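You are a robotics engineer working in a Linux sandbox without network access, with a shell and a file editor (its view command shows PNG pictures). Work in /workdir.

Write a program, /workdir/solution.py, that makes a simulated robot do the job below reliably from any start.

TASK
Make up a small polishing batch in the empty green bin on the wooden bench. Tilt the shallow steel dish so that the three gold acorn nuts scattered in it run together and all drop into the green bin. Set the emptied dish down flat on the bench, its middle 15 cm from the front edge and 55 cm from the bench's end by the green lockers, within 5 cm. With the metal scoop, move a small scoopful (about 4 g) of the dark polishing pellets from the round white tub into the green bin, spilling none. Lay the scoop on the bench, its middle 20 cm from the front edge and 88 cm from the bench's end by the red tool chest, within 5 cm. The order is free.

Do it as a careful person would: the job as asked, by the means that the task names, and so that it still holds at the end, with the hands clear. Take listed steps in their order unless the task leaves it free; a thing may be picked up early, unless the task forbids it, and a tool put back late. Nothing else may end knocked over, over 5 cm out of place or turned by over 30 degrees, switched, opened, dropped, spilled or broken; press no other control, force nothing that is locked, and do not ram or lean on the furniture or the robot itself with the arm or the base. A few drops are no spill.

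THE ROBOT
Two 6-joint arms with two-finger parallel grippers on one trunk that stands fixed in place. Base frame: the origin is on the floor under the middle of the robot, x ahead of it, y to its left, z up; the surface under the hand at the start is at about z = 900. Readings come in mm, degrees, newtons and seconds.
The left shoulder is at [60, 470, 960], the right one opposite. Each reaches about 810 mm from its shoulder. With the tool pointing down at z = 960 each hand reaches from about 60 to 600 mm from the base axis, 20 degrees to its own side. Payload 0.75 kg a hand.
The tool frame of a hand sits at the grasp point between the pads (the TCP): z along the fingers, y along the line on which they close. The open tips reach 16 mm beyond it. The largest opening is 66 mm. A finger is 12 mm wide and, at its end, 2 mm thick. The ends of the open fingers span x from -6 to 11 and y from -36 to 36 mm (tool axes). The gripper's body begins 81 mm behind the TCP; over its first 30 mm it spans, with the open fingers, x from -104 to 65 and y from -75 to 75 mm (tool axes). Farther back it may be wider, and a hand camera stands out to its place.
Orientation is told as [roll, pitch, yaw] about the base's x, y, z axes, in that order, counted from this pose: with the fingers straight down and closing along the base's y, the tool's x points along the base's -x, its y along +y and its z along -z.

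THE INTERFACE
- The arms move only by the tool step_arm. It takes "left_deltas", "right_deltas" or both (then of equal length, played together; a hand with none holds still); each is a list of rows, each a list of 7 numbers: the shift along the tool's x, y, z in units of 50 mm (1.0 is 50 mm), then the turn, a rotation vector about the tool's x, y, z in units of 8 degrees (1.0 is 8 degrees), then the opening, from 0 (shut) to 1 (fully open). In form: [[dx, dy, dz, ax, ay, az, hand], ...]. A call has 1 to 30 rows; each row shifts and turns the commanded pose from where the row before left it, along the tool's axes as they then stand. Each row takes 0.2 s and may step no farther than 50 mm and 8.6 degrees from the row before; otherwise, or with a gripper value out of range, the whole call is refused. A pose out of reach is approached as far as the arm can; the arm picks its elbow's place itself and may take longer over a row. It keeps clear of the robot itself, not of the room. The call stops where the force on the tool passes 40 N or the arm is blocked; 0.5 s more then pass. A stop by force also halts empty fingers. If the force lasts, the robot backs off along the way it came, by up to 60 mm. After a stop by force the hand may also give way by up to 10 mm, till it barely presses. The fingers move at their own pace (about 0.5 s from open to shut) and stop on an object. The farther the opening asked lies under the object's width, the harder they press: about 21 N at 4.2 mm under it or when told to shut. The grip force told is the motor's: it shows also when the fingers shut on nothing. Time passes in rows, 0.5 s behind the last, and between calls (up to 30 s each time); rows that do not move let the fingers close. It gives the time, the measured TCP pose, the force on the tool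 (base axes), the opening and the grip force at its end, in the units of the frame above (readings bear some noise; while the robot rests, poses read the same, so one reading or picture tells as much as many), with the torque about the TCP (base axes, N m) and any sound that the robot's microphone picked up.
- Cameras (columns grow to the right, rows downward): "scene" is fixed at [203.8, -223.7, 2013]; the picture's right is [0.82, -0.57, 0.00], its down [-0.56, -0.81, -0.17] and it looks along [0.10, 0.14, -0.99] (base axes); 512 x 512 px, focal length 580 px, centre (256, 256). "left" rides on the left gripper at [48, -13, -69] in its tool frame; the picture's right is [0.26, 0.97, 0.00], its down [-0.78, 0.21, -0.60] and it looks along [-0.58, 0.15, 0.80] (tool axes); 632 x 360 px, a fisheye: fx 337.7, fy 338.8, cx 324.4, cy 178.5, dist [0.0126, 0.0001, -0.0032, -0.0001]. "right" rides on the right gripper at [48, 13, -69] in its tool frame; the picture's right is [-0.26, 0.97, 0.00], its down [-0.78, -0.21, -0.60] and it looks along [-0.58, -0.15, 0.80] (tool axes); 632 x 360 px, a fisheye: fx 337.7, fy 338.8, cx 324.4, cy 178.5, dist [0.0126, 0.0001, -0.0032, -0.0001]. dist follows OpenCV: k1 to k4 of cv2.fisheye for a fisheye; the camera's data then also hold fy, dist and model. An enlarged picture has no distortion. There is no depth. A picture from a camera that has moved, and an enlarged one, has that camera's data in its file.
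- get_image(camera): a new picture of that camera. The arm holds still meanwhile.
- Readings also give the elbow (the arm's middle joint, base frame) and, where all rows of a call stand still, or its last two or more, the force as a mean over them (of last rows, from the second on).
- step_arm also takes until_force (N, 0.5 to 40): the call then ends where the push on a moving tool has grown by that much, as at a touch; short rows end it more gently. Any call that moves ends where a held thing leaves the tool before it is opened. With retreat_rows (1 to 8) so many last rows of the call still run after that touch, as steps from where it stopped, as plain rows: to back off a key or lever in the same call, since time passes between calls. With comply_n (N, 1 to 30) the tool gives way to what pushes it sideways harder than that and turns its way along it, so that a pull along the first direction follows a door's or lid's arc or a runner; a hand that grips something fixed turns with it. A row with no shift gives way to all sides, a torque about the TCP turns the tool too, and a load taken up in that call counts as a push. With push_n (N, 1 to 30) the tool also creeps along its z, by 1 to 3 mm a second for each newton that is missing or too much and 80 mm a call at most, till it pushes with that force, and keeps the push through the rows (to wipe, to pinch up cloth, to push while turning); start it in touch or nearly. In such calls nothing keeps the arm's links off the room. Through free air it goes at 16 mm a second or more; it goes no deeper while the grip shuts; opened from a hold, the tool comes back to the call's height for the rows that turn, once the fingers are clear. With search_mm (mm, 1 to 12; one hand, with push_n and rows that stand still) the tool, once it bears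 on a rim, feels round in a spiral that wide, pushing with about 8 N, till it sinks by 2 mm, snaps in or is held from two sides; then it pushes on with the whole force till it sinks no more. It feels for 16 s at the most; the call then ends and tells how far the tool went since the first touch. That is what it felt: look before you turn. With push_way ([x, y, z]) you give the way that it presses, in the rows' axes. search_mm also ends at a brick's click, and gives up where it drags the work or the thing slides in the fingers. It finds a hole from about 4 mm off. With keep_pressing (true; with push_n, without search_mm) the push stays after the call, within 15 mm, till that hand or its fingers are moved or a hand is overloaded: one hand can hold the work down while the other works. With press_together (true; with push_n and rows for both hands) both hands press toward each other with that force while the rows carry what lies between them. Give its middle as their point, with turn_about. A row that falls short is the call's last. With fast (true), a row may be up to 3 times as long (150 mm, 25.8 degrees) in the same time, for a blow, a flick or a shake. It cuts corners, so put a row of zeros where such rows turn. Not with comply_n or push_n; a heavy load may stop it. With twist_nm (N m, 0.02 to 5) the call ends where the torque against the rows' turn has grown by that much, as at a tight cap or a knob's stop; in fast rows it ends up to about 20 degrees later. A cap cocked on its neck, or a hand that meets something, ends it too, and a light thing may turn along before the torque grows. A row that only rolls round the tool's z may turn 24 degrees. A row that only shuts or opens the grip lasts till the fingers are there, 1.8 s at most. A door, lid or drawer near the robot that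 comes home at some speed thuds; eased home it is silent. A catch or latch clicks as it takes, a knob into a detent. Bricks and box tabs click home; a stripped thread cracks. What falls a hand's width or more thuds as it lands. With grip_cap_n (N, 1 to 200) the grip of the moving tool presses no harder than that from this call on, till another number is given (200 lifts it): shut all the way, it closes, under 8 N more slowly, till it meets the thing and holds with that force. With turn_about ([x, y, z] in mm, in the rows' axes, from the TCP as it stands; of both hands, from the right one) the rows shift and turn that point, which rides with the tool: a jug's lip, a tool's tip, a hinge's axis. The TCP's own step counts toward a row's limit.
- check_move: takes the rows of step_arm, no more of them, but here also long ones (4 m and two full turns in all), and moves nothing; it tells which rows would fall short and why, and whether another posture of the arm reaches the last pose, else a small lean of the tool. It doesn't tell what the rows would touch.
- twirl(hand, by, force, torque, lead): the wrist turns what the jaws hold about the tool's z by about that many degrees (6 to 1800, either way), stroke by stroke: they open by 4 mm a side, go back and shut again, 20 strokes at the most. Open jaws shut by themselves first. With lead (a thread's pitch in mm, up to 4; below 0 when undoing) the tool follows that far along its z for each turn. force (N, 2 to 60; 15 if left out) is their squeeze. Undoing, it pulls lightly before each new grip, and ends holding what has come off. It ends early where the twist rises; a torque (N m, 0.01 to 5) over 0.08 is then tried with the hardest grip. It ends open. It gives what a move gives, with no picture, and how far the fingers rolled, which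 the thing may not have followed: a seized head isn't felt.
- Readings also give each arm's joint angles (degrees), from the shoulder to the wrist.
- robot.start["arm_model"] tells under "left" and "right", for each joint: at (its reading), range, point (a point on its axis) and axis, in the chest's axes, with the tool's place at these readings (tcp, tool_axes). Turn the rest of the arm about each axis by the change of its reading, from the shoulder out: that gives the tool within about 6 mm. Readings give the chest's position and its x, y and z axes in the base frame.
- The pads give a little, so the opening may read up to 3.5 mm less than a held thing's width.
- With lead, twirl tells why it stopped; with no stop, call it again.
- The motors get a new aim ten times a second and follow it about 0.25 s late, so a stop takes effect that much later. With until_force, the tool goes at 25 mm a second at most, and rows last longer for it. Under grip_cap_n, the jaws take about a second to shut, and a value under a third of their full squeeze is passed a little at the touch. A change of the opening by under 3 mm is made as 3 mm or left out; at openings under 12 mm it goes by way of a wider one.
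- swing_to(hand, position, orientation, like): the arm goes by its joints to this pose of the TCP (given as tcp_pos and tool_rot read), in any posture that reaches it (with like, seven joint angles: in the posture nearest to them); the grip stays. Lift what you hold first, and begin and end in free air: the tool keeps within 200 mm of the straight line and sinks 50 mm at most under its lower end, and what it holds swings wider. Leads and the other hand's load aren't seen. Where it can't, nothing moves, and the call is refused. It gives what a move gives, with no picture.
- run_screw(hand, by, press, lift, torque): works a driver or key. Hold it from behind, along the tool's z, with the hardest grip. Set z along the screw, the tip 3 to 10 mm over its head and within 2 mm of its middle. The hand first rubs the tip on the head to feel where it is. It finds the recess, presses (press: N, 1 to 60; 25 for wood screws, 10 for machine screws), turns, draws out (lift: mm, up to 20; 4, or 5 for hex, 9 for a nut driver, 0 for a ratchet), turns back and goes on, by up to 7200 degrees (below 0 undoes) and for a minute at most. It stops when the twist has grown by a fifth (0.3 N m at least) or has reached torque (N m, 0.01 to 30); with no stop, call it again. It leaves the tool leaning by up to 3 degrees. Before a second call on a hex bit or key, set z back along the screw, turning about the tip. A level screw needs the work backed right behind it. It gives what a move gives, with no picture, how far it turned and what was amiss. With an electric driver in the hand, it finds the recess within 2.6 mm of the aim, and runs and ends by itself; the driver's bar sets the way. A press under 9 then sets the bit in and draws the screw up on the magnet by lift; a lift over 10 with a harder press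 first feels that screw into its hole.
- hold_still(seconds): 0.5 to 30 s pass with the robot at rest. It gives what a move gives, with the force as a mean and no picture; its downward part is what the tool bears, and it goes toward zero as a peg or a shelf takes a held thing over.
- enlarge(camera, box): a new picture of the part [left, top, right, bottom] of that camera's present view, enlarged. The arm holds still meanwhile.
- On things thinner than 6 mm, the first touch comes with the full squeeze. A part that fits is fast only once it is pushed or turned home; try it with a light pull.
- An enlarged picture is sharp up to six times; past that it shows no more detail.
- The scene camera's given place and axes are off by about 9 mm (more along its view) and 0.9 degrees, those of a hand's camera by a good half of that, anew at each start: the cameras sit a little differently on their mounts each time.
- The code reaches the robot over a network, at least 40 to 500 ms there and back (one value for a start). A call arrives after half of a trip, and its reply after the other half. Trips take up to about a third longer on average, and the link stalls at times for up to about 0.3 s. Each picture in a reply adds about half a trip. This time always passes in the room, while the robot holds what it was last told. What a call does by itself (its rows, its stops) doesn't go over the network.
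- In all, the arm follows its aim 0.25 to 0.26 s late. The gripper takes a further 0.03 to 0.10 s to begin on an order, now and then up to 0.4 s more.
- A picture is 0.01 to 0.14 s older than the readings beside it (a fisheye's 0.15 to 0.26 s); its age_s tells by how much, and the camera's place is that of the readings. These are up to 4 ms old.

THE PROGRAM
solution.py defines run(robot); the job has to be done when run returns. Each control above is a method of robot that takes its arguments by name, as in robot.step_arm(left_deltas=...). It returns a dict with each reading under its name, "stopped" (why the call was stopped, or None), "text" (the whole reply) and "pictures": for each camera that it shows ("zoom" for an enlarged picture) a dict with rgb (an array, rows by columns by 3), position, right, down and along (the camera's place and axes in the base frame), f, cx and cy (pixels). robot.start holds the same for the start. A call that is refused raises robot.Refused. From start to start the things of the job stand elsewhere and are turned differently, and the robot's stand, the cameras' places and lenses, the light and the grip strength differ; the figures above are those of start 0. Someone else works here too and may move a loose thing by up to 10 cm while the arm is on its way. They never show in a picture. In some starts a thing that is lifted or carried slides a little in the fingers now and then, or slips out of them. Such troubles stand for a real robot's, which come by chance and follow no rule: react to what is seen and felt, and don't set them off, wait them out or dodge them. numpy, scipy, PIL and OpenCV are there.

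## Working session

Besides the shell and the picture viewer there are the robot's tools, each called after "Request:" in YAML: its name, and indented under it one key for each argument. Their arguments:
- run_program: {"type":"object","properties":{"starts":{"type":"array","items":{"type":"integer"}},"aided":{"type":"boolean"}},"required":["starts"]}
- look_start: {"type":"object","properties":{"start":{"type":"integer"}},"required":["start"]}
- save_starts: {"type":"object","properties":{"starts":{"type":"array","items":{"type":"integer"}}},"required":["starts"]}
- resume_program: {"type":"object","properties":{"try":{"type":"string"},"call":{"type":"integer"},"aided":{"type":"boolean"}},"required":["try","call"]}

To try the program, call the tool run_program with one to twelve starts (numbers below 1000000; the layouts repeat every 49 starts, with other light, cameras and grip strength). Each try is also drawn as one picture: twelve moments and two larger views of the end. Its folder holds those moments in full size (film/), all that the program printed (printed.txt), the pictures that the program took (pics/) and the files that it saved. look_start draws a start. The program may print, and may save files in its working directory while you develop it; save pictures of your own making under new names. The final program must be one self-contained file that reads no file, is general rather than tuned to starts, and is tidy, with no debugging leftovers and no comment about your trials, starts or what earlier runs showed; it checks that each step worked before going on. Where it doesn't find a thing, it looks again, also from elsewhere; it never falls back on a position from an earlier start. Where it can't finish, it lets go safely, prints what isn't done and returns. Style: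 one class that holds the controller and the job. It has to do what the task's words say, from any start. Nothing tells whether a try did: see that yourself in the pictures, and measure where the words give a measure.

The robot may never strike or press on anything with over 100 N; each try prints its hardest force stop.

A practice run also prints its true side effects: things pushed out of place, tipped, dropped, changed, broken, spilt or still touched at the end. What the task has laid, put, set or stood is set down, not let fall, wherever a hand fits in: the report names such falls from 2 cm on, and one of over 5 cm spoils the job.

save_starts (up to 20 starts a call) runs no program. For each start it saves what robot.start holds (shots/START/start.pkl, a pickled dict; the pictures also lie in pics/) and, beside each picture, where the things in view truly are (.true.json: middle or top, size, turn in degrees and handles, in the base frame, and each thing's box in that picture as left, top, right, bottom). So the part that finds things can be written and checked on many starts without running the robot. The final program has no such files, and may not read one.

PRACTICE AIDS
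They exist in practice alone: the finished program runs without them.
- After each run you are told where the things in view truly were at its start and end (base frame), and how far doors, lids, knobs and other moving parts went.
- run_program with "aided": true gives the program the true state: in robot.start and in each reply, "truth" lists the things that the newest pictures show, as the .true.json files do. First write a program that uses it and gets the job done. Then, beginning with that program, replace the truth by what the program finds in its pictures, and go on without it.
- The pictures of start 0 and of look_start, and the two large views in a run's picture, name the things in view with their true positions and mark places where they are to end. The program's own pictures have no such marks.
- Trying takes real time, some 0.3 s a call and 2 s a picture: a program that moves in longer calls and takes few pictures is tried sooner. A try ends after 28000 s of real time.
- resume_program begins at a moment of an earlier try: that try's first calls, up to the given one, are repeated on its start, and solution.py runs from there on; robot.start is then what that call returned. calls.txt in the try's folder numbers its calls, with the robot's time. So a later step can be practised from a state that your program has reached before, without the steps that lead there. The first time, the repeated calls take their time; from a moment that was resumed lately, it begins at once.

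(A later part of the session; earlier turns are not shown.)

```bash
cd /workdir; md5sum solution.py; for d in runs/048_*; do echo "== $d"; cat $d/printed.txt; done; cd dev; cat ev2.py; python3 ev2.py '048*' -2; cp m.png m2.png; python3 ev2.py '048*' -1; cp m.png m3.png
```

```text
e0c1d796a1081a06ca747d941a6f9a85  solution.py
== runs/048_start1012
== runs/048_start1013
== runs/048_start1014
== runs/048_start1015
== runs/048_start1016
== runs/048_start1017
Interrupted: the dish is not in the hand
== runs/048_start1018
== runs/048_start1019
== runs/048_start1020
Interrupted: the dish is not in the hand
== runs/048_start1021
Interrupted: the scoop is not in the hand
Interrupted: the scoop has slid in the fingers
Interrupted: the scoop has been moved
Interrupted: the scoop is not in the hand
Interrupted: the fingers met something at the scoop
Interrupted: the fingers met something at the scoop
Interrupted: the dish is not in the hand
== runs/048_start1022
Interrupted: the scoop is not in the hand
Interrupted: the dish is not in the hand
== runs/048_start1023
import sys,glob,os,cv2,numpy as np
from viz import tile
ims=[]; which=int(sys.argv[2])
for d in sorted(glob.glob('/workdir/runs/'+sys.argv[1])):
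    B=[]
    for f in sorted(glob.glob(d+'/pics/*_zoom.png')):
        im=cv2.imread(f)[...,::-1]
        if im.shape[0]==im.shape[1] and im.shape[0]==512: continue
        h,w=im.shape[:2]; c=im[int(h*.3):int(h*.6),int(w*.3):int(w*.7)].astype(int)
        if ((c[...,1]>1.35*c[...,0])&(c[...,1]>1.2*c[...,2])).mean()>.4: B.append((f,im))
    f,im=B[which]; im=np.uint8(255*(im/255.)**.7); w=im.shape[1]; im=np.ascontiguousarray(im[:int(im.shape[0]*.75),int(w*.08):int(w*.92)])
    cv2.putText(im,'%s n%d'%(d.split('start')[-1],len(B)),(5,25),0,.8,(255,255,0),2); ims.append(im)
if os.path.exists('m.png'): os.remove('m.png')
tile(ims,4,'m.png',float(sys.argv[3]) if len(sys.argv)>3 else .85)
```

```bash
cd /workdir; sed -n 420,800p solution.py
```

```text
        rim = cv2.dilate(body, np.ones((9, 9))) - body
        scores.append(cv2.filter2D(evidence, -1, body / body.sum() - rim / rim.sum(),
                                   borderType=cv2.BORDER_CONSTANT))
    best, turned = np.max(scores, 0), np.argmax(scores, 0)
    poses = []
    for _ in range(count):
        cell = np.unravel_index(best.argmax(), best.shape)
        poses.append((ground[cell] - height * UP, rz(headings[turned[cell]])))
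        best[np.linalg.norm(ground - ground[cell], axis=2) < 50] = -9
    return poses


def edge_along(found, seen, coordinates, width):
    """Where along the first axis the share of found among the seen cells rises, or None without a clear rise."""
    found, seen = (np.convolve(cells.sum(1), np.ones(width), "valid") for cells in (found * seen, seen))
    share = np.where(seen > 10 * width, found / np.maximum(seen, 1), np.nan)
    rise = np.nan_to_num(share[width:] - share[:-width])
    k = rise.argmax()
    return coordinates[k + width - 1:k + width + 1].mean() if rise[k] > 0.4 else None


def disc(radius):
    return cv2.getStructuringElement(cv2.MORPH_ELLIPSE, (2 * radius + 1,) * 2)


def floor_of(name, height):
    """A grid with cells of half a mm across the bin or the dish, in its own frame."""
    length, width, _ = SHAPES[name][0].max(0) - 1
    return ground_at(np.arange(-length, length, 0.5), np.arange(-width, width, 0.5)) + (height - BENCH) * UP


def pellets_in(view, pose):
    """Where pellets lie on the bin's floor: each is a round spot, greyer and lighter than its ground."""
    grid = floor_of("bin", 7)
    red, green, blue = (blur(sample(view, view.rgb[..., k], place(pose, grid)), 1.3) for k in range(3))
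    rest = (red + blue) / 2
    grey = (rest - np.percentile(rest / (green + 1), 20) * green) / (green + 2)
    grey, spot = (cv2.morphologyEx(image, cv2.MORPH_OPEN, disc(4)) for image in (grey, grey + np.log(rest + 2) / 4))
    (xx, xy), (_, yy) = map(np.gradient, np.gradient(blur(spot, 3)))
    roundness = -100 * ((xx + yy) / 2 + np.hypot((xx - yy) / 2, xy))
    floor_shows = blur(green - rest, 2) / np.median(green - rest)
    solid = (floor_shows < 0.65) & (blur(grey, 2) > 0.1 + 0.3 * floor_shows) & (np.abs(grid[..., 1]) < 51)
    return grid[(roundness == cv2.dilate(roundness, disc(10))) & (roundness > 0.3) & solid]


def load_area(view, pose):
    """How many square mm at the scoop's nose show the pellets' grey, which is cooler and greener than the tub."""
    steps = np.stack(np.meshgrid(*[np.arange(-40, 40, 0.5)] * 2), -1)
    grid = place(pose, [104, 0, 14]) + steps @ view.pose[1][:, :2].T
    warm, green, light = (blur(sample(view, view.tone[..., k], grid), 1.3) for k in range(3))
    below = (steps[..., 1] > 15) & (warm < -0.25)
    if below.sum() < 1000:
        raise RuntimeError("the tub is not seen behind the scoop")
    wall = below & (warm > np.percentile(warm[below], 40)) & (light > np.percentile(light[below], 30))
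    cooler, greener = warm / np.median(warm[wall]) - 1, green - np.median(green[wall])
    pellets = np.hypot((cooler - 0.42) / 0.28, (greener - 0.07) / 0.058) < 1
    pellets &= (sample(view, view.rgb.max(2), grid) < 240) & (np.linalg.norm(steps, axis=2) < 36)
    return cv2.morphologyEx(pellets.astype(np.uint8), cv2.MORPH_OPEN, disc(4)).sum() / 4


def nuts_in(view, name, pose):
    """Where nuts lie in the bin or the dish; they mirror their surroundings, but with little blue."""
    grid, found = floor_of(name, 18), []
    red, blue = (blur(sample(view, view.rgb[..., k], place(pose, grid)), 1.5) for k in (0, 2))
    warm = np.log((red + 4) / (blue + 4))
    gold = cv2.morphologyEx((warm > np.median(warm) + 0.45).astype(np.float32), cv2.MORPH_CLOSE, disc(6))
    while True:
        share = cv2.filter2D(gold, -1, disc(28) / disc(28).sum(), borderType=cv2.BORDER_CONSTANT)
        _, best, _, cell = cv2.minMaxLoc(share)
        if best < 0.4:
            return np.reshape(found, (-1, 3))
        found.append(grid[cell[::-1]])
        cv2.circle(gold, cell, 38, 0, -1)


class Job:
    """The controller of both arms and the job that they do."""

    def __init__(self, robot):
        self.robot = robot
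        self.now = robot.start
        self.jaws = {hand: 1.0 for hand in SHOULDER}
        self.lead = {hand: np.zeros(6) for hand in SHOULDER}
        self.zero = {hand: np.zeros(6) for hand in SHOULDER}
        self.mount = {camera: np.zeros(6) for camera in ("scene", *SHOULDER)}
        self.wood, self.wide, self.things, self.held = {}, {}, {}, {}
        self.matches, self.watched, self.pattern, self.clutter = [], [], None, None
        self.front, self.ends = -np.inf, {}

    # ---- moving

    def read_pose(self, hand):
        roll, pitch, yaw = self.now[hand + "_tool_rot"]
        return np.array(self.now[hand + "_tcp_pos"], float), rz(yaw) @ ry(pitch) @ rx(roll) @ DOWN

    def read_joints(self, hand):
        return joints_for(hand, self.read_pose(hand))

    def joints(self, hand):
        return self.read_joints(hand) + self.zero[hand]

    def pose(self, hand):
        return tool_pose(hand, self.joints(hand))

    def rows(self, hand, path):
        """Rows that ease the joints through a path, each joint aimed ahead by what its friction holds back."""
        q = self.joints(hand)
        aims = [tool_pose(hand, q - self.zero[hand] + self.lead[hand])]
        before_last = [q, *path][-2]
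        for goal in [*path[:-1], *(before_last + share * (path[-1] - before_last) for share in (0.55, 0.85, 1))]:
            self.lead[hand] = np.clip(self.lead[hand] + 4 * (goal - q), FRICTION_LOW, FRICTION_HIGH)
            aims.append(tool_pose(hand, goal - self.zero[hand] + self.lead[hand]))
            q = goal
        aims = aims[:1] + between(aims, 48, 8.4)
        steps = [chain(inverse(a), b) for a, b in zip(aims, aims[1:])]
        return [[*(shift / 50).tolist(), *(spin_of(turn) / 8).tolist(), self.jaws[hand]] for shift, turn in steps]

    def play(self, paths, **options):
        """Follow a joint path with each hand named; tells whether they were followed to the end."""
        rows = {hand: self.rows(hand, path) for hand, path in paths.items()}
        count = max(map(len, rows.values()))
        for hand in rows:
            rows[hand] += [[0.0] * 6 + [self.jaws[hand]]] * (count - len(rows[hand]))
        for first in range(0, count, 30):
            self.now = self.robot.step_arm(**{hand + "_deltas": rows[hand][first:first + 30] for hand in rows},
                                           **options)
            if self.now["stopped"]:
                self.lead.update({hand: np.zeros(6) for hand in rows})
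                return False
        return True

    def move(self, hand, *poses, step=30.0, swing=6.0, **options):
        """Take the tool along straight lines through the poses."""
        path = between([self.pose(hand), *poses], step, swing)
        return self.play({hand: [joints_for(hand, pose) for pose in path]}, **options)

    def swing(self, goals):
        """Take each hand named straight to a set of joint values."""
        return self.play({hand: sweep(self.joints(hand), goal) for hand, goal in goals.items()})

    def overhead(self, hand, pose):
        """The pose raised over the clutter, as far as the arm reaches."""
        raised = [shifted(pose, max(height - pose[0][2], 0) * UP) for height in (1110, 1070, 1030)]
        return next((high for high in raised if ease(hand, [pose, high]) > 3), pose)

    def travel(self, hand, pose):
        """Take the empty hand up, across and down to a pose."""
        if not (self.move(hand, self.overhead(hand, self.pose(hand)))
                and self.swing({hand: joints_for(hand, self.overhead(hand, pose))}) and self.move(hand, pose)):
            raise RuntimeError(f"the {hand} arm was stopped on its way")

    def park(self):
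        """Take both hands out of the scene camera's view of the bench."""
        for _ in range(3):
            away = [hand for hand in SHOULDER if np.abs(self.joints(hand) - PARKED * MIRROR[hand]).max() > 10]
            for hand in away:
                if self.pose(hand)[0][2] < 1090:
                    self.move(hand, self.overhead(hand, self.pose(hand)))
            if not away or self.swing({hand: PARKED * MIRROR[hand] for hand in away}):
                return

    def grip(self, hand, opening):
        """Set the jaws and give the width that they come to."""
        self.jaws[hand] = opening
        self.now = self.robot.step_arm(**{hand + "_deltas": [[0.0] * 6 + [opening]] * 2})
        return self.now[hand + "_width"]

    # ---- seeing

    def camera_pose(self, view, zero, mount):
        if view.camera == "scene":
            return nudged(view.given, mount)
        return chain(tool_pose(view.camera, view.joints + zero), nudged(view.given, mount))

    def correct(self, view):
        view.pose = self.camera_pose(view, self.zero.get(view.camera), self.mount[view.camera])
        return view

    def view_of(self, camera, picture):
        """A picture with its camera's data and its tones, counted from those of the wood."""
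        axes = np.transpose([picture["right"], picture["down"], picture["along"]])
        view = SimpleNamespace(camera=camera, rgb=picture["rgb"], tone=tones(picture["rgb"]),
                               given=(np.array(picture["position"], float), Rotation.from_matrix(axes).as_matrix()),
                               focal=np.array([picture["f"], picture.get("fy", picture["f"])]),
                               centre=np.array([picture["cx"], picture["cy"]]),
                               dist=picture["dist"] if picture.get("model") == "fisheye" else None)
        if camera != "scene":
            view.joints = self.read_joints(camera)
            view.given = chain(inverse(self.read_pose(camera)), view.given)
        if camera not in self.wood:
            self.wood[camera] = wood_tone(view.tone)
        view.tone = view.tone - self.wood[camera]
        return self.correct(view)

    def look(self, camera):
        self.wide[camera] = self.view_of(camera, self.robot.get_image(camera=camera)["pictures"][camera])
        return self.wide[camera]

    def look_at(self, camera, point, radius):
        """An enlarged picture of what lies within a radius of a point."""
        wide = self.wide[camera]
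        if camera != "scene":
            wide.joints = self.read_joints(camera)
        self.correct(wide)
        size = np.array(wide.tone.shape[1::-1])
        half = np.minimum(size / size.min() * radius * wide.focal[0] / np.linalg.norm(point - wide.pose[0]), size / 2)
        middle = np.clip(project(wide, point), half, size - half)
        reply = self.robot.enlarge(camera=camera, box=[int(v) for v in (*(middle - half), *(middle + half))])
        return self.view_of(camera, reply["pictures"]["zoom"])

    def map_grain(self):
        """Map the wood's grain as the scene camera sees it."""
        self.look("scene")
        tiles = [self.look_at("scene", np.array([480, y, BENCH]), 250) for y in (-480, -160, 160, 480)]
        patterns, seen = np.sum([grain(tile, tile.pose) for tile in tiles], 0)
        self.pattern = (patterns / np.maximum(seen, 1), np.minimum(seen, 1)), tiles[0].pose, self.wide["scene"]

    def add_matches(self, view):
        """Note where a hand camera's view shows the mapped grain."""
        reference, mapped_from, _ = self.pattern
        directions, points = register(view, reference)
        if len(points):
            self.matches.append((view, directions, (points - mapped_from[0]) @ mapped_from[1], mapped_from))

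    def calibrate(self):
        """Find the joints' zero errors and the cameras' true places that make all matches of grain agree."""
        def misses(x):
            zero, mount = dict(left=x[:6], right=x[6:12]), dict(left=x[12:18], right=x[18:24])
            scene = nudged(self.wide["scene"].given, x[24:])
            gaps = [(landing(self.camera_pose(view, zero[view.camera], mount[view.camera]), directions)
                     - landing(scene, from_above))[:, :2] for view, directions, from_above, _ in self.matches]
            return np.append(np.concatenate(gaps) / 3, x / leeway)

        for hand in SHOULDER:
            if sum(view.camera == hand for view, *_ in self.matches) < 4:
                return False
        leeway = np.array([1.5, 1, 1, 3, 2.5, 2.5] * 2 + [5, 5, 7, 0.6, 0.6, 0.6] * 2 + [8, 8, 14, 0.8, 0.8, 0.8])
        fit = least_squares(misses, np.zeros(30), x_scale=leeway, loss="soft_l1", ftol=1e-4)
        self.zero = dict(left=fit.x[:6], right=fit.x[6:12])
        self.mount = dict(left=fit.x[12:18], right=fit.x[18:24], scene=fit.x[24:])
        return 3 * np.median(np.abs(fit.fun[:-30])) < 2.5

    def measure_front(self):
        """Where the wood begins, by the vote of many views, as some show the shelf under the bench too."""
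        views = [self.look("scene"), *(self.correct(view) for view, *_ in self.matches)]
        edges = [edge_along(sample(view, is_wood(view), MAP[:150]),
                            sample(view, np.ones(view.tone.shape[:2]), MAP[:150]), MAP[:, 0, 0], 10) for view in views]
        edges = [edge for edge in edges if edge is not None]
        if not edges:
            raise RuntimeError("the bench's front edge was not found")
        self.front = np.median(edges)

    def measure_end(self, hand):
        """Where the wood ends on a hand's side, if its camera shows that."""
        view, y = self.look(hand), np.sign(SHOULDER[hand][1]) * np.arange(1600, 500, -CELL)
        ground = ground_at(self.front + np.arange(15, 120, CELL), y).transpose(1, 0, 2)
        lit, warm = sample(view, view.tone[..., 2] > -0.9, ground) > 0.99, sample(view, view.tone[..., 0], ground)
        wood = lit & (np.abs(warm) < 0.2)
        return edge_along(np.abs(warm - np.median(warm[wood])) < 0.14, lit, y, 20) if wood.sum() > 500 else None

    def survey(self):
        """Calibrate, and measure where the bench begins and ends."""
        self.park()
        self.map_grain()
        for shift in ([0, 0, 0, 0, 0, 0], [12, 4, -4, 0, 0, 25], [-12, 8, -8, 0, 0, -25]):
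            for posture in CALIBRATION_POSTURES:
                self.swing({hand: (posture + shift) * MIRROR[hand] for hand in SHOULDER})
                for hand in SHOULDER:
                    self.add_matches(self.look(hand))
            if self.calibrate():
                break
        else:
            raise RuntimeError("the cameras could not be calibrated")
        self.park()
        self.measure_front()
        for shift in ([0, 0, 0, 0, 0, 0], [0, 0, 0, 0, -8, 30], [-10, 0, 0, 0, -8, -30]):
            missing = [hand for hand in SHOULDER if self.ends.get(hand) is None]
            if missing:
                self.swing({hand: (END_POSTURE[hand] + shift) * MIRROR[hand] for hand in missing})
                self.ends.update({hand: self.measure_end(hand) for hand in missing})
        self.park()
        if None in self.ends.values():
            raise RuntimeError("the bench's ends were not found")

    def evidence(self, view, name):
        """For each pixel +1 where it looks like the thing, -1 where it is bare bench, and else 0."""
        warm, green, light = view.tone.transpose(2, 0, 1)
        off_bench = ground_seen(view)[..., 0] < self.front + 2
        other = np.clip((-warm - 0.24) / 0.12, -1, 1)
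        if name == "bin":
            image = np.where((green > 0.15) | (other < 0), np.clip((green - 0.25) / 0.15, -1, 1), 0)
            off_bench &= image < 0
        else:
            image = np.where((green > 0.3) | (light < -0.95), 0, other)
            image[(warm > 0.15) & (green > 0.08)] = name == "dish"
        if name == "tub":
            image[(blur(green, 2) > 0.03) & (green < 0.3) & (other > 0) & (light < -0.3)] = 3
        image[off_bench | (light < -0.95) & (image < 0)] = 0
        for thing in set(self.things) - {name, "bin"} if name in HAND_FOR else ():
            image[(silhouette(view, thing, self.things[thing]) > 0) & (image > 0)] = 0
        for thing in set(self.held) - {name}:
            hidden = silhouette(view, thing, chain(self.pose(HAND_FOR[thing]), self.held[thing]))
            image[cv2.dilate(hidden, disc(8)) > 0] = 0
        return image.astype(np.float32)

    def fit_on_bench(self, name, sights, guess, close=False):
        """Fit a thing's place and heading, the scoop's roll on its round bottom and, from close by, its height."""
        def pose_of(x):
            dx, dy, turn, roll, dz = np.pad(x, (0, 5 - len(x)))
            rotation = rz(bearing(guess[1][:, 0]) + turn) @ rx(roll)
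            return np.append(guess[0][:2] + [dx, dy], BENCH + dz) + SCOOP_AXIS - rotation @ SCOOP_AXIS, rotation

        sights = [(view, np.minimum(image, 1)) for view, image in sights]
        count = {"tub": 2, "scoop": 4 + close}.get(name, 3)
        return fit_outline(name, sights, pose_of, [6, 6, 5, 15, 4][:count], np.array([200, 200, 200, 20, 5])[:count])

    def find(self, name, *hands):
        """Look for a thing with the scene camera and the hands' cameras: where it was, then all over the bench."""
        def guesses():
            if name in self.things:
                yield self.things[name]
            view = self.look("scene")
            sights = [(view, self.evidence(view, name))] + from_hands
            fits = [self.fit_on_bench(name, sights, guess) for guess in candidates(name, sights)]
            for pose, *_ in sorted(fits, key=lambda fit: 3 * fit[2] - fit[1])[:2]:
                if self.clutter is None or self.clearance(pose[0][None], *SHAPES) > 10:
                    yield pose

        from_hands = [(view, self.evidence(view, name)) for view in map(self.look, hands)]
        for guess in guesses():
            view = self.look_at("scene", guess[0], 160)
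            pose, confirmed, denied = self.fit_on_bench(name, [(view, self.evidence(view, name))] + from_hands, guess)
            if confirmed > 0.58 and denied < 0.3 * confirmed:
                self.things[name] = pose
                return True
        return False

    def search(self, name):
        """Find a thing with the hands out of the way, if need be with a hand's camera from several places."""
        self.park()
        if not self.find(name):
            hand = "left" if name in ("dish", "bin") else "right"
            found = any(self.swing({hand: posture * MIRROR[hand]}) and self.find(name, hand)
                        for posture in CALIBRATION_POSTURES)
            self.park()
            if not found:
                raise RuntimeError(f"the {name} was not found")
        return self.things[name]

    def map_clutter(self):
        """Note how far each pixel of the scene camera lies from anything on the bench that is not of the job."""
        view = self.look("scene")
        taken = ~is_wood(view) & (ground_seen(view)[..., 0] > self.front + 8)
        ours = np.max([silhouette(view, name, pose) for name, pose in self.things.items()], 0)
        taken = cv2.morphologyEx(np.uint8(taken & (cv2.dilate(ours, disc(3)) == 0)), cv2.MORPH_OPEN, np.ones((4, 4)))
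        count, patches = cv2.connectedComponents(taken)
        beyond_shadows = np.bincount(patches[cv2.dilate(ours, disc(20)) == 0], minlength=count)
        taken &= (beyond_shadows[patches] > 80) | (view.tone[..., 0] > 0.15)  # no shadow is warmer than the wood
        mm_per_pixel = (view.pose[0][2] - BENCH) / view.focal[0]
        self.clutter = view, cv2.distanceTransform(1 - taken, cv2.DIST_L2, 3) * mm_per_pixel

    def clearance(self, points, *ignored):
        """How far some points stay from the clutter and from the things of the job."""
        view, room = self.clutter
        pixels = np.clip(project(view, points), 0, len(room) - 1).astype(int)
        gaps = [np.maximum(room[pixels[:, 1], pixels[:, 0]], points[:, 2] - CLUTTER_TOP)]
        for name in set(self.things) - set(ignored):
            x, y, z = np.abs(place(inverse(self.things[name]), points)).T
            length, width, height = SHAPES[name][0].max(0)
            across = np.hypot(x, y) - length if name == "tub" else np.maximum(x - length, y - width)
            gaps.append(np.maximum(across, z - height))
        return np.min(gaps)

    def peer(self, hand, name, offsets, sight, rolls):
        """Bring a hand's camera to the first offset from a thing that it reaches, with the thing on a line of sight."""
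        middle, turn = self.things[name]
        across, poses = turn[:, 1 if name == "dish" else 0], []
        for offset, roll in product(np.array(offsets), rolls):
            aimed = Rotation.align_vectors([-offset, rz(roll) @ across], [sight, [1, 0, 0]], [np.inf, 1])[0]
            poses.append(chain((middle + offset, aimed.as_matrix()), inverse(self.wide[hand].given)))
        self.jaws[hand] = 1.0
```

```bash
cd /workdir; sed -n 800,1176p solution.py
```

```text
        self.jaws[hand] = 1.0
        self.swing({hand: joints_for(hand, max(poses, key=lambda pose: min(ease(hand, [pose]), 8)))})

    def inspect(self, name):
        """A close picture from above of the bin or the dish, and its pose in that picture."""
        for offset in ([-15, 20, 320], [-40, 0, 340], [0, 45, 300]):
            self.search(name)
            nearer = [offset + k * np.array([-22, 26, -13]) for k in range(4)]
            self.peer("left", name, nearer, BEYOND_FINGERS, (0, 180))
            view = self.look_at("left", self.things[name][0], 85)
            pose, confirmed, denied = self.fit_on_bench(name, [(view, self.evidence(view, name))], self.things[name])
            self.park()
            if confirmed > 0.35 and denied < 0.2 and np.linalg.norm(pose[0] - self.things[name][0]) < 25:
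                return view, pose
        raise RuntimeError(f"the {name} was not seen from above")

    def watch(self, hand):
        """Turn the idle hand's camera on the work, and keep its picture and the scene camera's for comparing."""
        self.peer(hand, *WATCH_POSTS[hand], BETWEEN_FINGERS, (0, 180, 30, 210, -30, 150))
        self.watched = [self.look("scene"), self.look(hand)]

    def stands(self, name):
        """Whether a thing still stands in its place; if it has been moved, bare bench shows where it was."""
        for before in self.watched:
            body = (silhouette(before, name, self.things[name]) > 0) & (self.evidence(before, name) > 0.5)
            after = self.look(before.camera)
            bare = sample(after, self.evidence(after, name), ground_seen(before)) < -0.5
            if np.sum(body & bare) > 0.1 * body.sum() + 30:
                self.find(name, self.watched[1].camera)
                return False
        return True

    def check_stands(self, name):
        if not self.stands(name):
            raise RuntimeError(f"the {name} has been moved")

    # ---- taking up and setting down

    def holds(self, hand):
        return self.now[hand + "_width"] > 1.0 and self.now[hand + "_grip_force"] > 5

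    def merit(self, name, grasp, way, *ignored):
        """The smallest margin of the joints, the gripper and the held thing along the thing's way."""
        tool = [chain(pose, grasp) for pose in way]
        margin = ease(HAND_FOR[name], tool, 0.4)  # a nearly straight arm reads its own friction as a knock
        if margin < 0:
            return margin - 100
        gaps = [self.clearance(np.vstack([place(pose, GRIPPER) for pose in tool]), name) - 8,
                self.clearance(np.vstack([place(pose, np.vstack(SHAPES[name])[::3]) for pose in way]), name, *ignored)]
        return min(margin, 2 * min(gaps))

    def merit_at(self, name, grasp, pose):
        return self.merit(name, grasp, [shifted(pose, 60 * UP), pose])

    def grasp(self, name):
        return inverse(self.held[name])

    def check_hold(self, name, arrived):
        if not self.holds(HAND_FOR[name]):
            raise RuntimeError(f"the {name} is not in the hand")
        if not arrived:
            raise RuntimeError(f"the {name} was stopped on its way")

    def carry(self, name, *poses, step=25.0, swing=6.0):
        """Take the held thing through poses."""
        hand = HAND_FOR[name]
        way = between([chain(self.pose(hand), self.held[name]), *poses], step, swing)
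        self.check_hold(name, self.play({hand: [joints_for(hand, chain(pose, self.grasp(name))) for pose in way]}))

    def bring(self, name, pose):
        """Take the held thing by the joints to a pose, in an arc that clears what stands between."""
        def score(rise):
            points = np.vstack([place(tool_pose(hand, q), body) for q in straight + rise * arc])
            return min(self.clearance(points, name), points[:, 2].min() - BENCH - 40, 30) - 0.1 * rise

        hand = HAND_FOR[name]
        straight = sweep(self.joints(hand), joints_for(hand, chain(pose, self.grasp(name))))
        arc = np.sin(np.linspace(0, np.pi, len(straight) + 1))[1:, None] * [0, -1, 0, 0, 0, 0]
        body = np.vstack([place(self.held[name], np.vstack(SHAPES[name])), GRIPPER])
        self.check_hold(name, self.play({hand: straight + max(range(0, 25, 4), key=score) * arc}))

    def sight_scoop(self, grasp):
        """The scoop's pose as the camera of the hand that is to take it sees it from close by."""
        seen = self.things["scoop"]
        lookouts = [chain(seen, ([-15, 0, 33] - distance * grasp[1][:, 2], grasp[1])) for distance in (85, 70, 55)]
        self.travel("right", max(lookouts, key=lambda pose: min(ease("right", [pose]), 3)))
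        view = self.look("right")
        pose, confirmed, denied = self.fit_on_bench("scoop", [(view, self.evidence(view, "scoop"))], seen, close=True)
        if confirmed < 0.35 or denied > 0.12 or np.linalg.norm(pose[0] - seen[0]) > 30:
            raise RuntimeError("the scoop has been moved")
        return pose

    def refit_scoop(self):
        """Measure how the scoop sits between the fingers, in whose plane it may slide and turn, if it shows there."""
        def pose_of(x):
            return chain(tool, chain((np.array([x[0], 0, x[1]]), ry(x[2])), self.held["scoop"]))

        view, tool = self.look("right"), self.pose("right")
        pose, confirmed, denied = fit_outline("scoop", [(view, self.evidence(view, "scoop"))], pose_of, [3, 5, 8],
                                              np.array([8, 12, 20]))
        if confirmed < 0.15 or denied > 0.15:
            return False
        self.held["scoop"] = chain(inverse(tool), pose)
        return True

    def check_seat(self):
        """See that the lifted scoop has not slid toward the fingers' tips."""
        gripped = self.held["scoop"]
        self.refit_scoop()
        if place(self.grasp("scoop"), FINGER_TIP)[2] > place(inverse(gripped), FINGER_TIP)[2] + 10:
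            raise RuntimeError("the scoop has slid in the fingers")
        self.held["scoop"] = gripped

    def take(self, name, grasp):
        """Grip and lift a thing; the grasp is the tool's pose in the thing's frame."""
        hand = HAND_FOR[name]
        self.jaws[hand] = OPENING[name]
        if name == "scoop":
            pose = self.sight_scoop(grasp)
        else:
            pose = self.things[name]
            self.travel(hand, chain(pose, shifted(grasp, 60 * UP)))
        for height in (40, 24, 10, 0):
            if not self.move(hand, chain(pose, shifted(grasp, height * UP)), step=15):
                raise RuntimeError(f"the fingers met something at the {name}")
            if height == 40:
                self.check_stands(name)
        self.grip(hand, 0.0)
        self.held[name] = inverse(grasp)
        if not (self.holds(hand) and (self.refit_scoop() if name == "scoop" else self.stands(name))):
            del self.held[name]
            raise RuntimeError(f"the {name} was not gripped as planned")
        self.carry(name, shifted(pose, 15 * UP), step=8)
        self.carry(name, shifted(pose, 100 * UP))

    def goal(self, name):
        if name == "dish":
            return np.array([self.front + 150, self.ends["left"] - 550, BENCH])
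        return np.array([self.front + 200, self.ends["right"] + 880, BENCH])

    def resting_places(self, name):
        """Poses near the goal from which the held thing can be taken again: the best, then the best of the unlike."""
        def score(pose):
            penalty = 0.3 * np.linalg.norm(pose[0] - self.goal(name)) + (name == "dish") * abs(bearing(pose[1][:, 0]))
            room = self.clearance(place(pose, np.vstack([body, body + 60 * UP])), name)
            return min(*(self.merit_at(name, grasp, pose) for grasp in grasps), 20) + 0.5 * min(room, 30) - penalty

        body, grasps = np.vstack(SHAPES[name]), [self.grasp(name)] + DIGGING_GRASPS[:1] * (name == "scoop")
        headings = range(0, 360, 15) if name == "scoop" else (0, -10, 10, -20, 20)
        poses = sorted(((self.goal(name) + [dx, dy, 0], rz(heading))
                        for dx, dy, heading in product((0, -20, 20), (0, -20, 20), headings)), key=score, reverse=True)
        for _ in range(3):
            yield poses[0]
            poses = [pose for pose in poses if np.linalg.norm(place(pose, NOSE) - place(poses[0], NOSE)) > 25]

    def put_down(self, name, pose):
        """Lower the held thing to a pose on the bench, till it touches."""
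        def lower(height, step):
            width = self.now[hand + "_width"]
            self.carry(name, shifted(pose, height * UP), step=step)
            if self.now[hand + "_width"] > width + 0.8:
                raise RuntimeError(f"the {name} has met something, which prises the fingers apart")

        hand = HAND_FOR[name]
        self.bring(name, chain(self.overhead(hand, chain(pose, self.grasp(name))), self.held[name]))
        lower(45, 25)
        if name == "scoop":
            self.refit_scoop()
        lower(12, 12)
        self.move(hand, chain(shifted(pose, -1 * UP), self.grasp(name)), step=5, until_force=10)
        self.things[name] = pose

    def get_rid_of(self, name):
        """Set the held thing down at its goal; if it gets to no place there, let it down where it is."""
        hand = HAND_FOR[name]
        for pose in self.resting_places(name):
            if not self.holds(hand) or self.attempt(self.put_down, name, pose):
                return
            self.move(hand, self.overhead(hand, self.pose(hand)), step=15)
        lowest = place(chain(self.pose(hand), self.held[name]), np.vstack(SHAPES[name]))[:, 2].min()
        self.move(hand, shifted(self.pose(hand), (BENCH - lowest) * UP), step=5, until_force=15)

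    def release(self, name):
        """Open the fingers and take the hand away."""
        hand = HAND_FOR[name]
        self.grip(hand, OPENING[name])
        self.held.pop(name, None)
        pose = self.pose(hand)
        self.move(hand, shifted(pose, -6 * pose[1][:, 2]), shifted(pose, 60 * UP - 10 * pose[1][:, 2]), step=15)
        self.park()

    def attempt(self, step, *arguments):
        """Run a step and tell whether it came to its end."""
        try:
            step(*arguments)
        except (RuntimeError, self.robot.Refused) as trouble:
            print(f"Interrupted: {trouble}")
            return False
        return True

    def handle(self, name, grasp, *work):
        """Take a thing, work with it, set it down at its goal and clear the hand; tells whether the work was done."""
        self.watch(OTHER[HAND_FOR[name]])
        done = self.attempt(self.take, name, grasp) and (not work or self.attempt(*work))
        if name in self.held:
            self.get_rid_of(name)
        self.release(name)
        return done

    # ---- the job

    def plan_dig(self, grasp, push):
        """The best way to plunge the scoop's nose to the tub's floor, push it ahead and lift out what it has taken."""
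        stations = [(0, 115, 55), (-10, 62, 78), (-10, 45, 78), (-10, 6, 78), (0.6 * push - 10, 6, 78),
                    (0.9 * push - 10, 9, 60), (push - 10, 18, 45), (5, 60, 45), (0, 62, 78), (5, 62, 45), (0, 115, 55)]
        ways = [scoop_way(self.things["tub"][0], heading, stations) for heading in range(120, 270, 10)]
        return max(ways, key=lambda way: self.merit("scoop", grasp, way, "tub"))

    def plan_tipping(self, grasp, vessel):
        """The best way to tip the scoop out over a vessel, carried there as level as the arm allows."""
        def way(heading, pitch):
            stations = [(-27, rim + 30, pitch), (-37, rim + 12, 82), (-39, rim + 12, 114)]
            return scoop_way(self.things[vessel][0], heading, stations)

        rim = SHAPES[vessel][0][:, 2].max()
        return way(*max(product(range(170, 260, 10), range(45, 80, 5)),
                        key=lambda plan: min(self.merit("scoop", grasp, way(*plan), vessel), 8) - 0.35 * plan[1]))

    def tip_scoop(self, vessel):
        """Empty the scoop into a vessel, unless that has been moved."""
        way = self.plan_tipping(self.grasp("scoop"), vessel)
        self.carry("scoop", way[0], step=30)  # briskly, as a load creeps off the nose with time
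        if not self.stands(vessel):
            return False
        self.carry("scoop", *way[1:], step=10, swing=2.5)
        self.robot.hold_still(seconds=1.5)
        self.carry("scoop", way[1], shifted(way[1], 45 * UP))
        return True

    def dig(self, push):
        """Dip the scoop into the tub, push it ahead by some mm and lift it out."""
        way = self.plan_dig(self.grasp("scoop"), push)
        self.carry("scoop", way[0])
        self.check_stands("tub")
        self.carry("scoop", way[1])
        self.carry("scoop", way[2])
        self.attempt(lambda: self.carry("scoop", *way[3:7], step=6.4, swing=3))
        self.carry("scoop", *way[7:], swing=5)

    def ladle(self, least, most):
        """Dig till the scoop holds the number of pellets asked for, and tip them into the bin.

        Digging works the scoop loose in the fingers, so one grip serves for a few digs only.
        """
        self.check_seat()
        shown, = scoop_way(self.things["tub"][0], 185, [(5, 128, 55)])
        self.bring("scoop", shown)
        load, extra = 0, 0
        for digs_left in range(4, -1, -1):
            self.dig(min(2 * (least - load) + extra, 20))
            self.carry("scoop", shown, step=15, swing=4)
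            pose = chain(self.pose("right"), self.held["scoop"])
            before, load = load, load_area(self.look_at("left", place(pose, NOSE), 55), pose) / PELLET_AREA
            extra = extra + 3 if load < before + 1 else 0
            if least <= load <= most:
                break
            if load > most or load < 0.5 and digs_left:
                self.tip_scoop("tub")
                load = 0
                if not digs_left:
                    return
        if not self.tip_scoop("bin"):
            self.carry("scoop", shown, step=30)
            self.tip_scoop("tub")
            raise RuntimeError("the bin has been moved")

    def add_pellets(self):
        """Move pellets till the bin holds a small scoopful."""
        count = len(pellets_in(*self.inspect("bin")))
        for _ in range(10):
            if count >= ENOUGH_PELLETS:
                return
            self.search("tub")
            scoop = self.search("scoop")
            grasp = max(DIGGING_GRASPS, key=lambda grasp: min(self.merit_at("scoop", grasp, scoop), 12))
            if self.merit_at("scoop", grasp, scoop) < -50:
                self.handle("scoop", max(SHIFTING_GRASPS, key=lambda grasp: self.merit_at("scoop", grasp, scoop)))
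                continue
            self.handle("scoop", grasp, self.ladle, ENOUGH_PELLETS - count, MOST_PELLETS - count)
            count = len(pellets_in(*self.inspect("bin")))
        if count < ENOUGH_PELLETS:
            raise RuntimeError(f"the bin holds only {count} pellets")

    def plan_pour(self, grasp):
        """The best way to tilt the dish over one corner, in which the nuts gather, across the bin; and its merit."""
        middle, turn = self.things["bin"]
        plans = []
        for heading in range(-90, -185, -10):
            way = dish_way(middle, heading, [(120, 0), (85, 60), (67, 90), (65, 120)])
            askew = abs((heading - bearing(turn[:, 0])) % 180 - 90)
            plans.append((min(self.merit("dish", grasp, way, "bin"), 8) - 0.1 * askew, way))
        return max(plans, key=lambda plan: plan[0])

    def pour(self):
        """Tilt the dish over the bin, slowly where the nuts leave it, and level it again."""
        _, way = self.plan_pour(self.grasp("dish"))
        self.carry("dish", way[0], step=20, swing=4)
        self.check_stands("bin")
        self.carry("dish", *way[1:3], swing=4)
        self.carry("dish", way[3], swing=1.5)
        self.carry("dish", *way[2::-1], swing=8)

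    def restore_bin(self, home):
        """If the falling nuts have pushed the bin far, hook the fingers behind its wall and draw it back."""
        middle, turn = self.search("bin")
        distance = np.linalg.norm(home - middle)
        if distance > 35:
            way = (home - middle) / distance
            to_wall = 1 / np.max(np.abs(way @ turn) / SHAPES["bin"][0].max(0))
            hook = middle + (to_wall - 28) * way + 59 * UP, ry(-35) @ DOWN
            self.jaws["left"] = 0.0
            self.travel("left", shifted(hook, 40 * UP))
            self.move("left", hook, shifted(hook, (distance + 15) * way), step=8)
            self.move("left", shifted(self.pose("left"), 50 * UP - 8 * way), step=15)
            self.park()

    def add_nuts(self):
        """Pour from the dish till it is empty."""
        def score(grasp):
            room = np.linalg.norm((nuts - grasp[0] - [5, -12, 0])[:, :2], axis=1).min() - 24
            return min(self.merit_at("dish", grasp, dish), self.plan_pour(grasp)[0], room) - 0.05 * abs(grasp[0][0])

        for _ in range(6):
            view, dish = self.inspect("dish")
            nuts = nuts_in(view, "dish", dish)
            if not len(nuts):
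                break
            self.things["dish"] = dish
            home, _ = self.search("bin")
            if self.handle("dish", max(DISH_GRASPS, key=score), self.pour):
                self.restore_bin(home)
        view, pose = self.inspect("bin")
        if len(nuts_in(view, "bin", pose)) < 3:
            raise RuntimeError("not all three nuts are seen in the bin")

    def tidy(self, name):
        """See that a thing lies at its goal, and else take it there."""
        for _ in range(4):
            pose = self.search(name)
            if np.linalg.norm((pose[0] - self.goal(name))[:2]) < 36:
                return
            grasps = DISH_GRASPS if name == "dish" else DIGGING_GRASPS + SHIFTING_GRASPS
            self.handle(name, max(grasps, key=lambda grasp: self.merit_at(name, grasp, pose)))
        raise RuntimeError(f"the {name} is not at its goal")

    def prepare(self):
        """Calibrate, and find the bench, the things of the job and what stands around them."""
        self.survey()
        for name in SHAPES:
            self.search(name)
        self.map_clutter()

    def do(self):
        """Do the job and print what is left undone."""
        if not self.attempt(self.prepare):
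            print("Not done: the whole job")
            return
        steps = {"moving the pellets": [self.add_pellets], "pouring the nuts": [self.add_nuts],
                 "laying the scoop in its place": [self.tidy, "scoop"],
                 "setting the dish in its place": [self.tidy, "dish"]}
        for title, step in steps.items():
            if not self.attempt(*step):
                print(f"Not done: {title}")


def run(robot):
    Job(robot).do()
```

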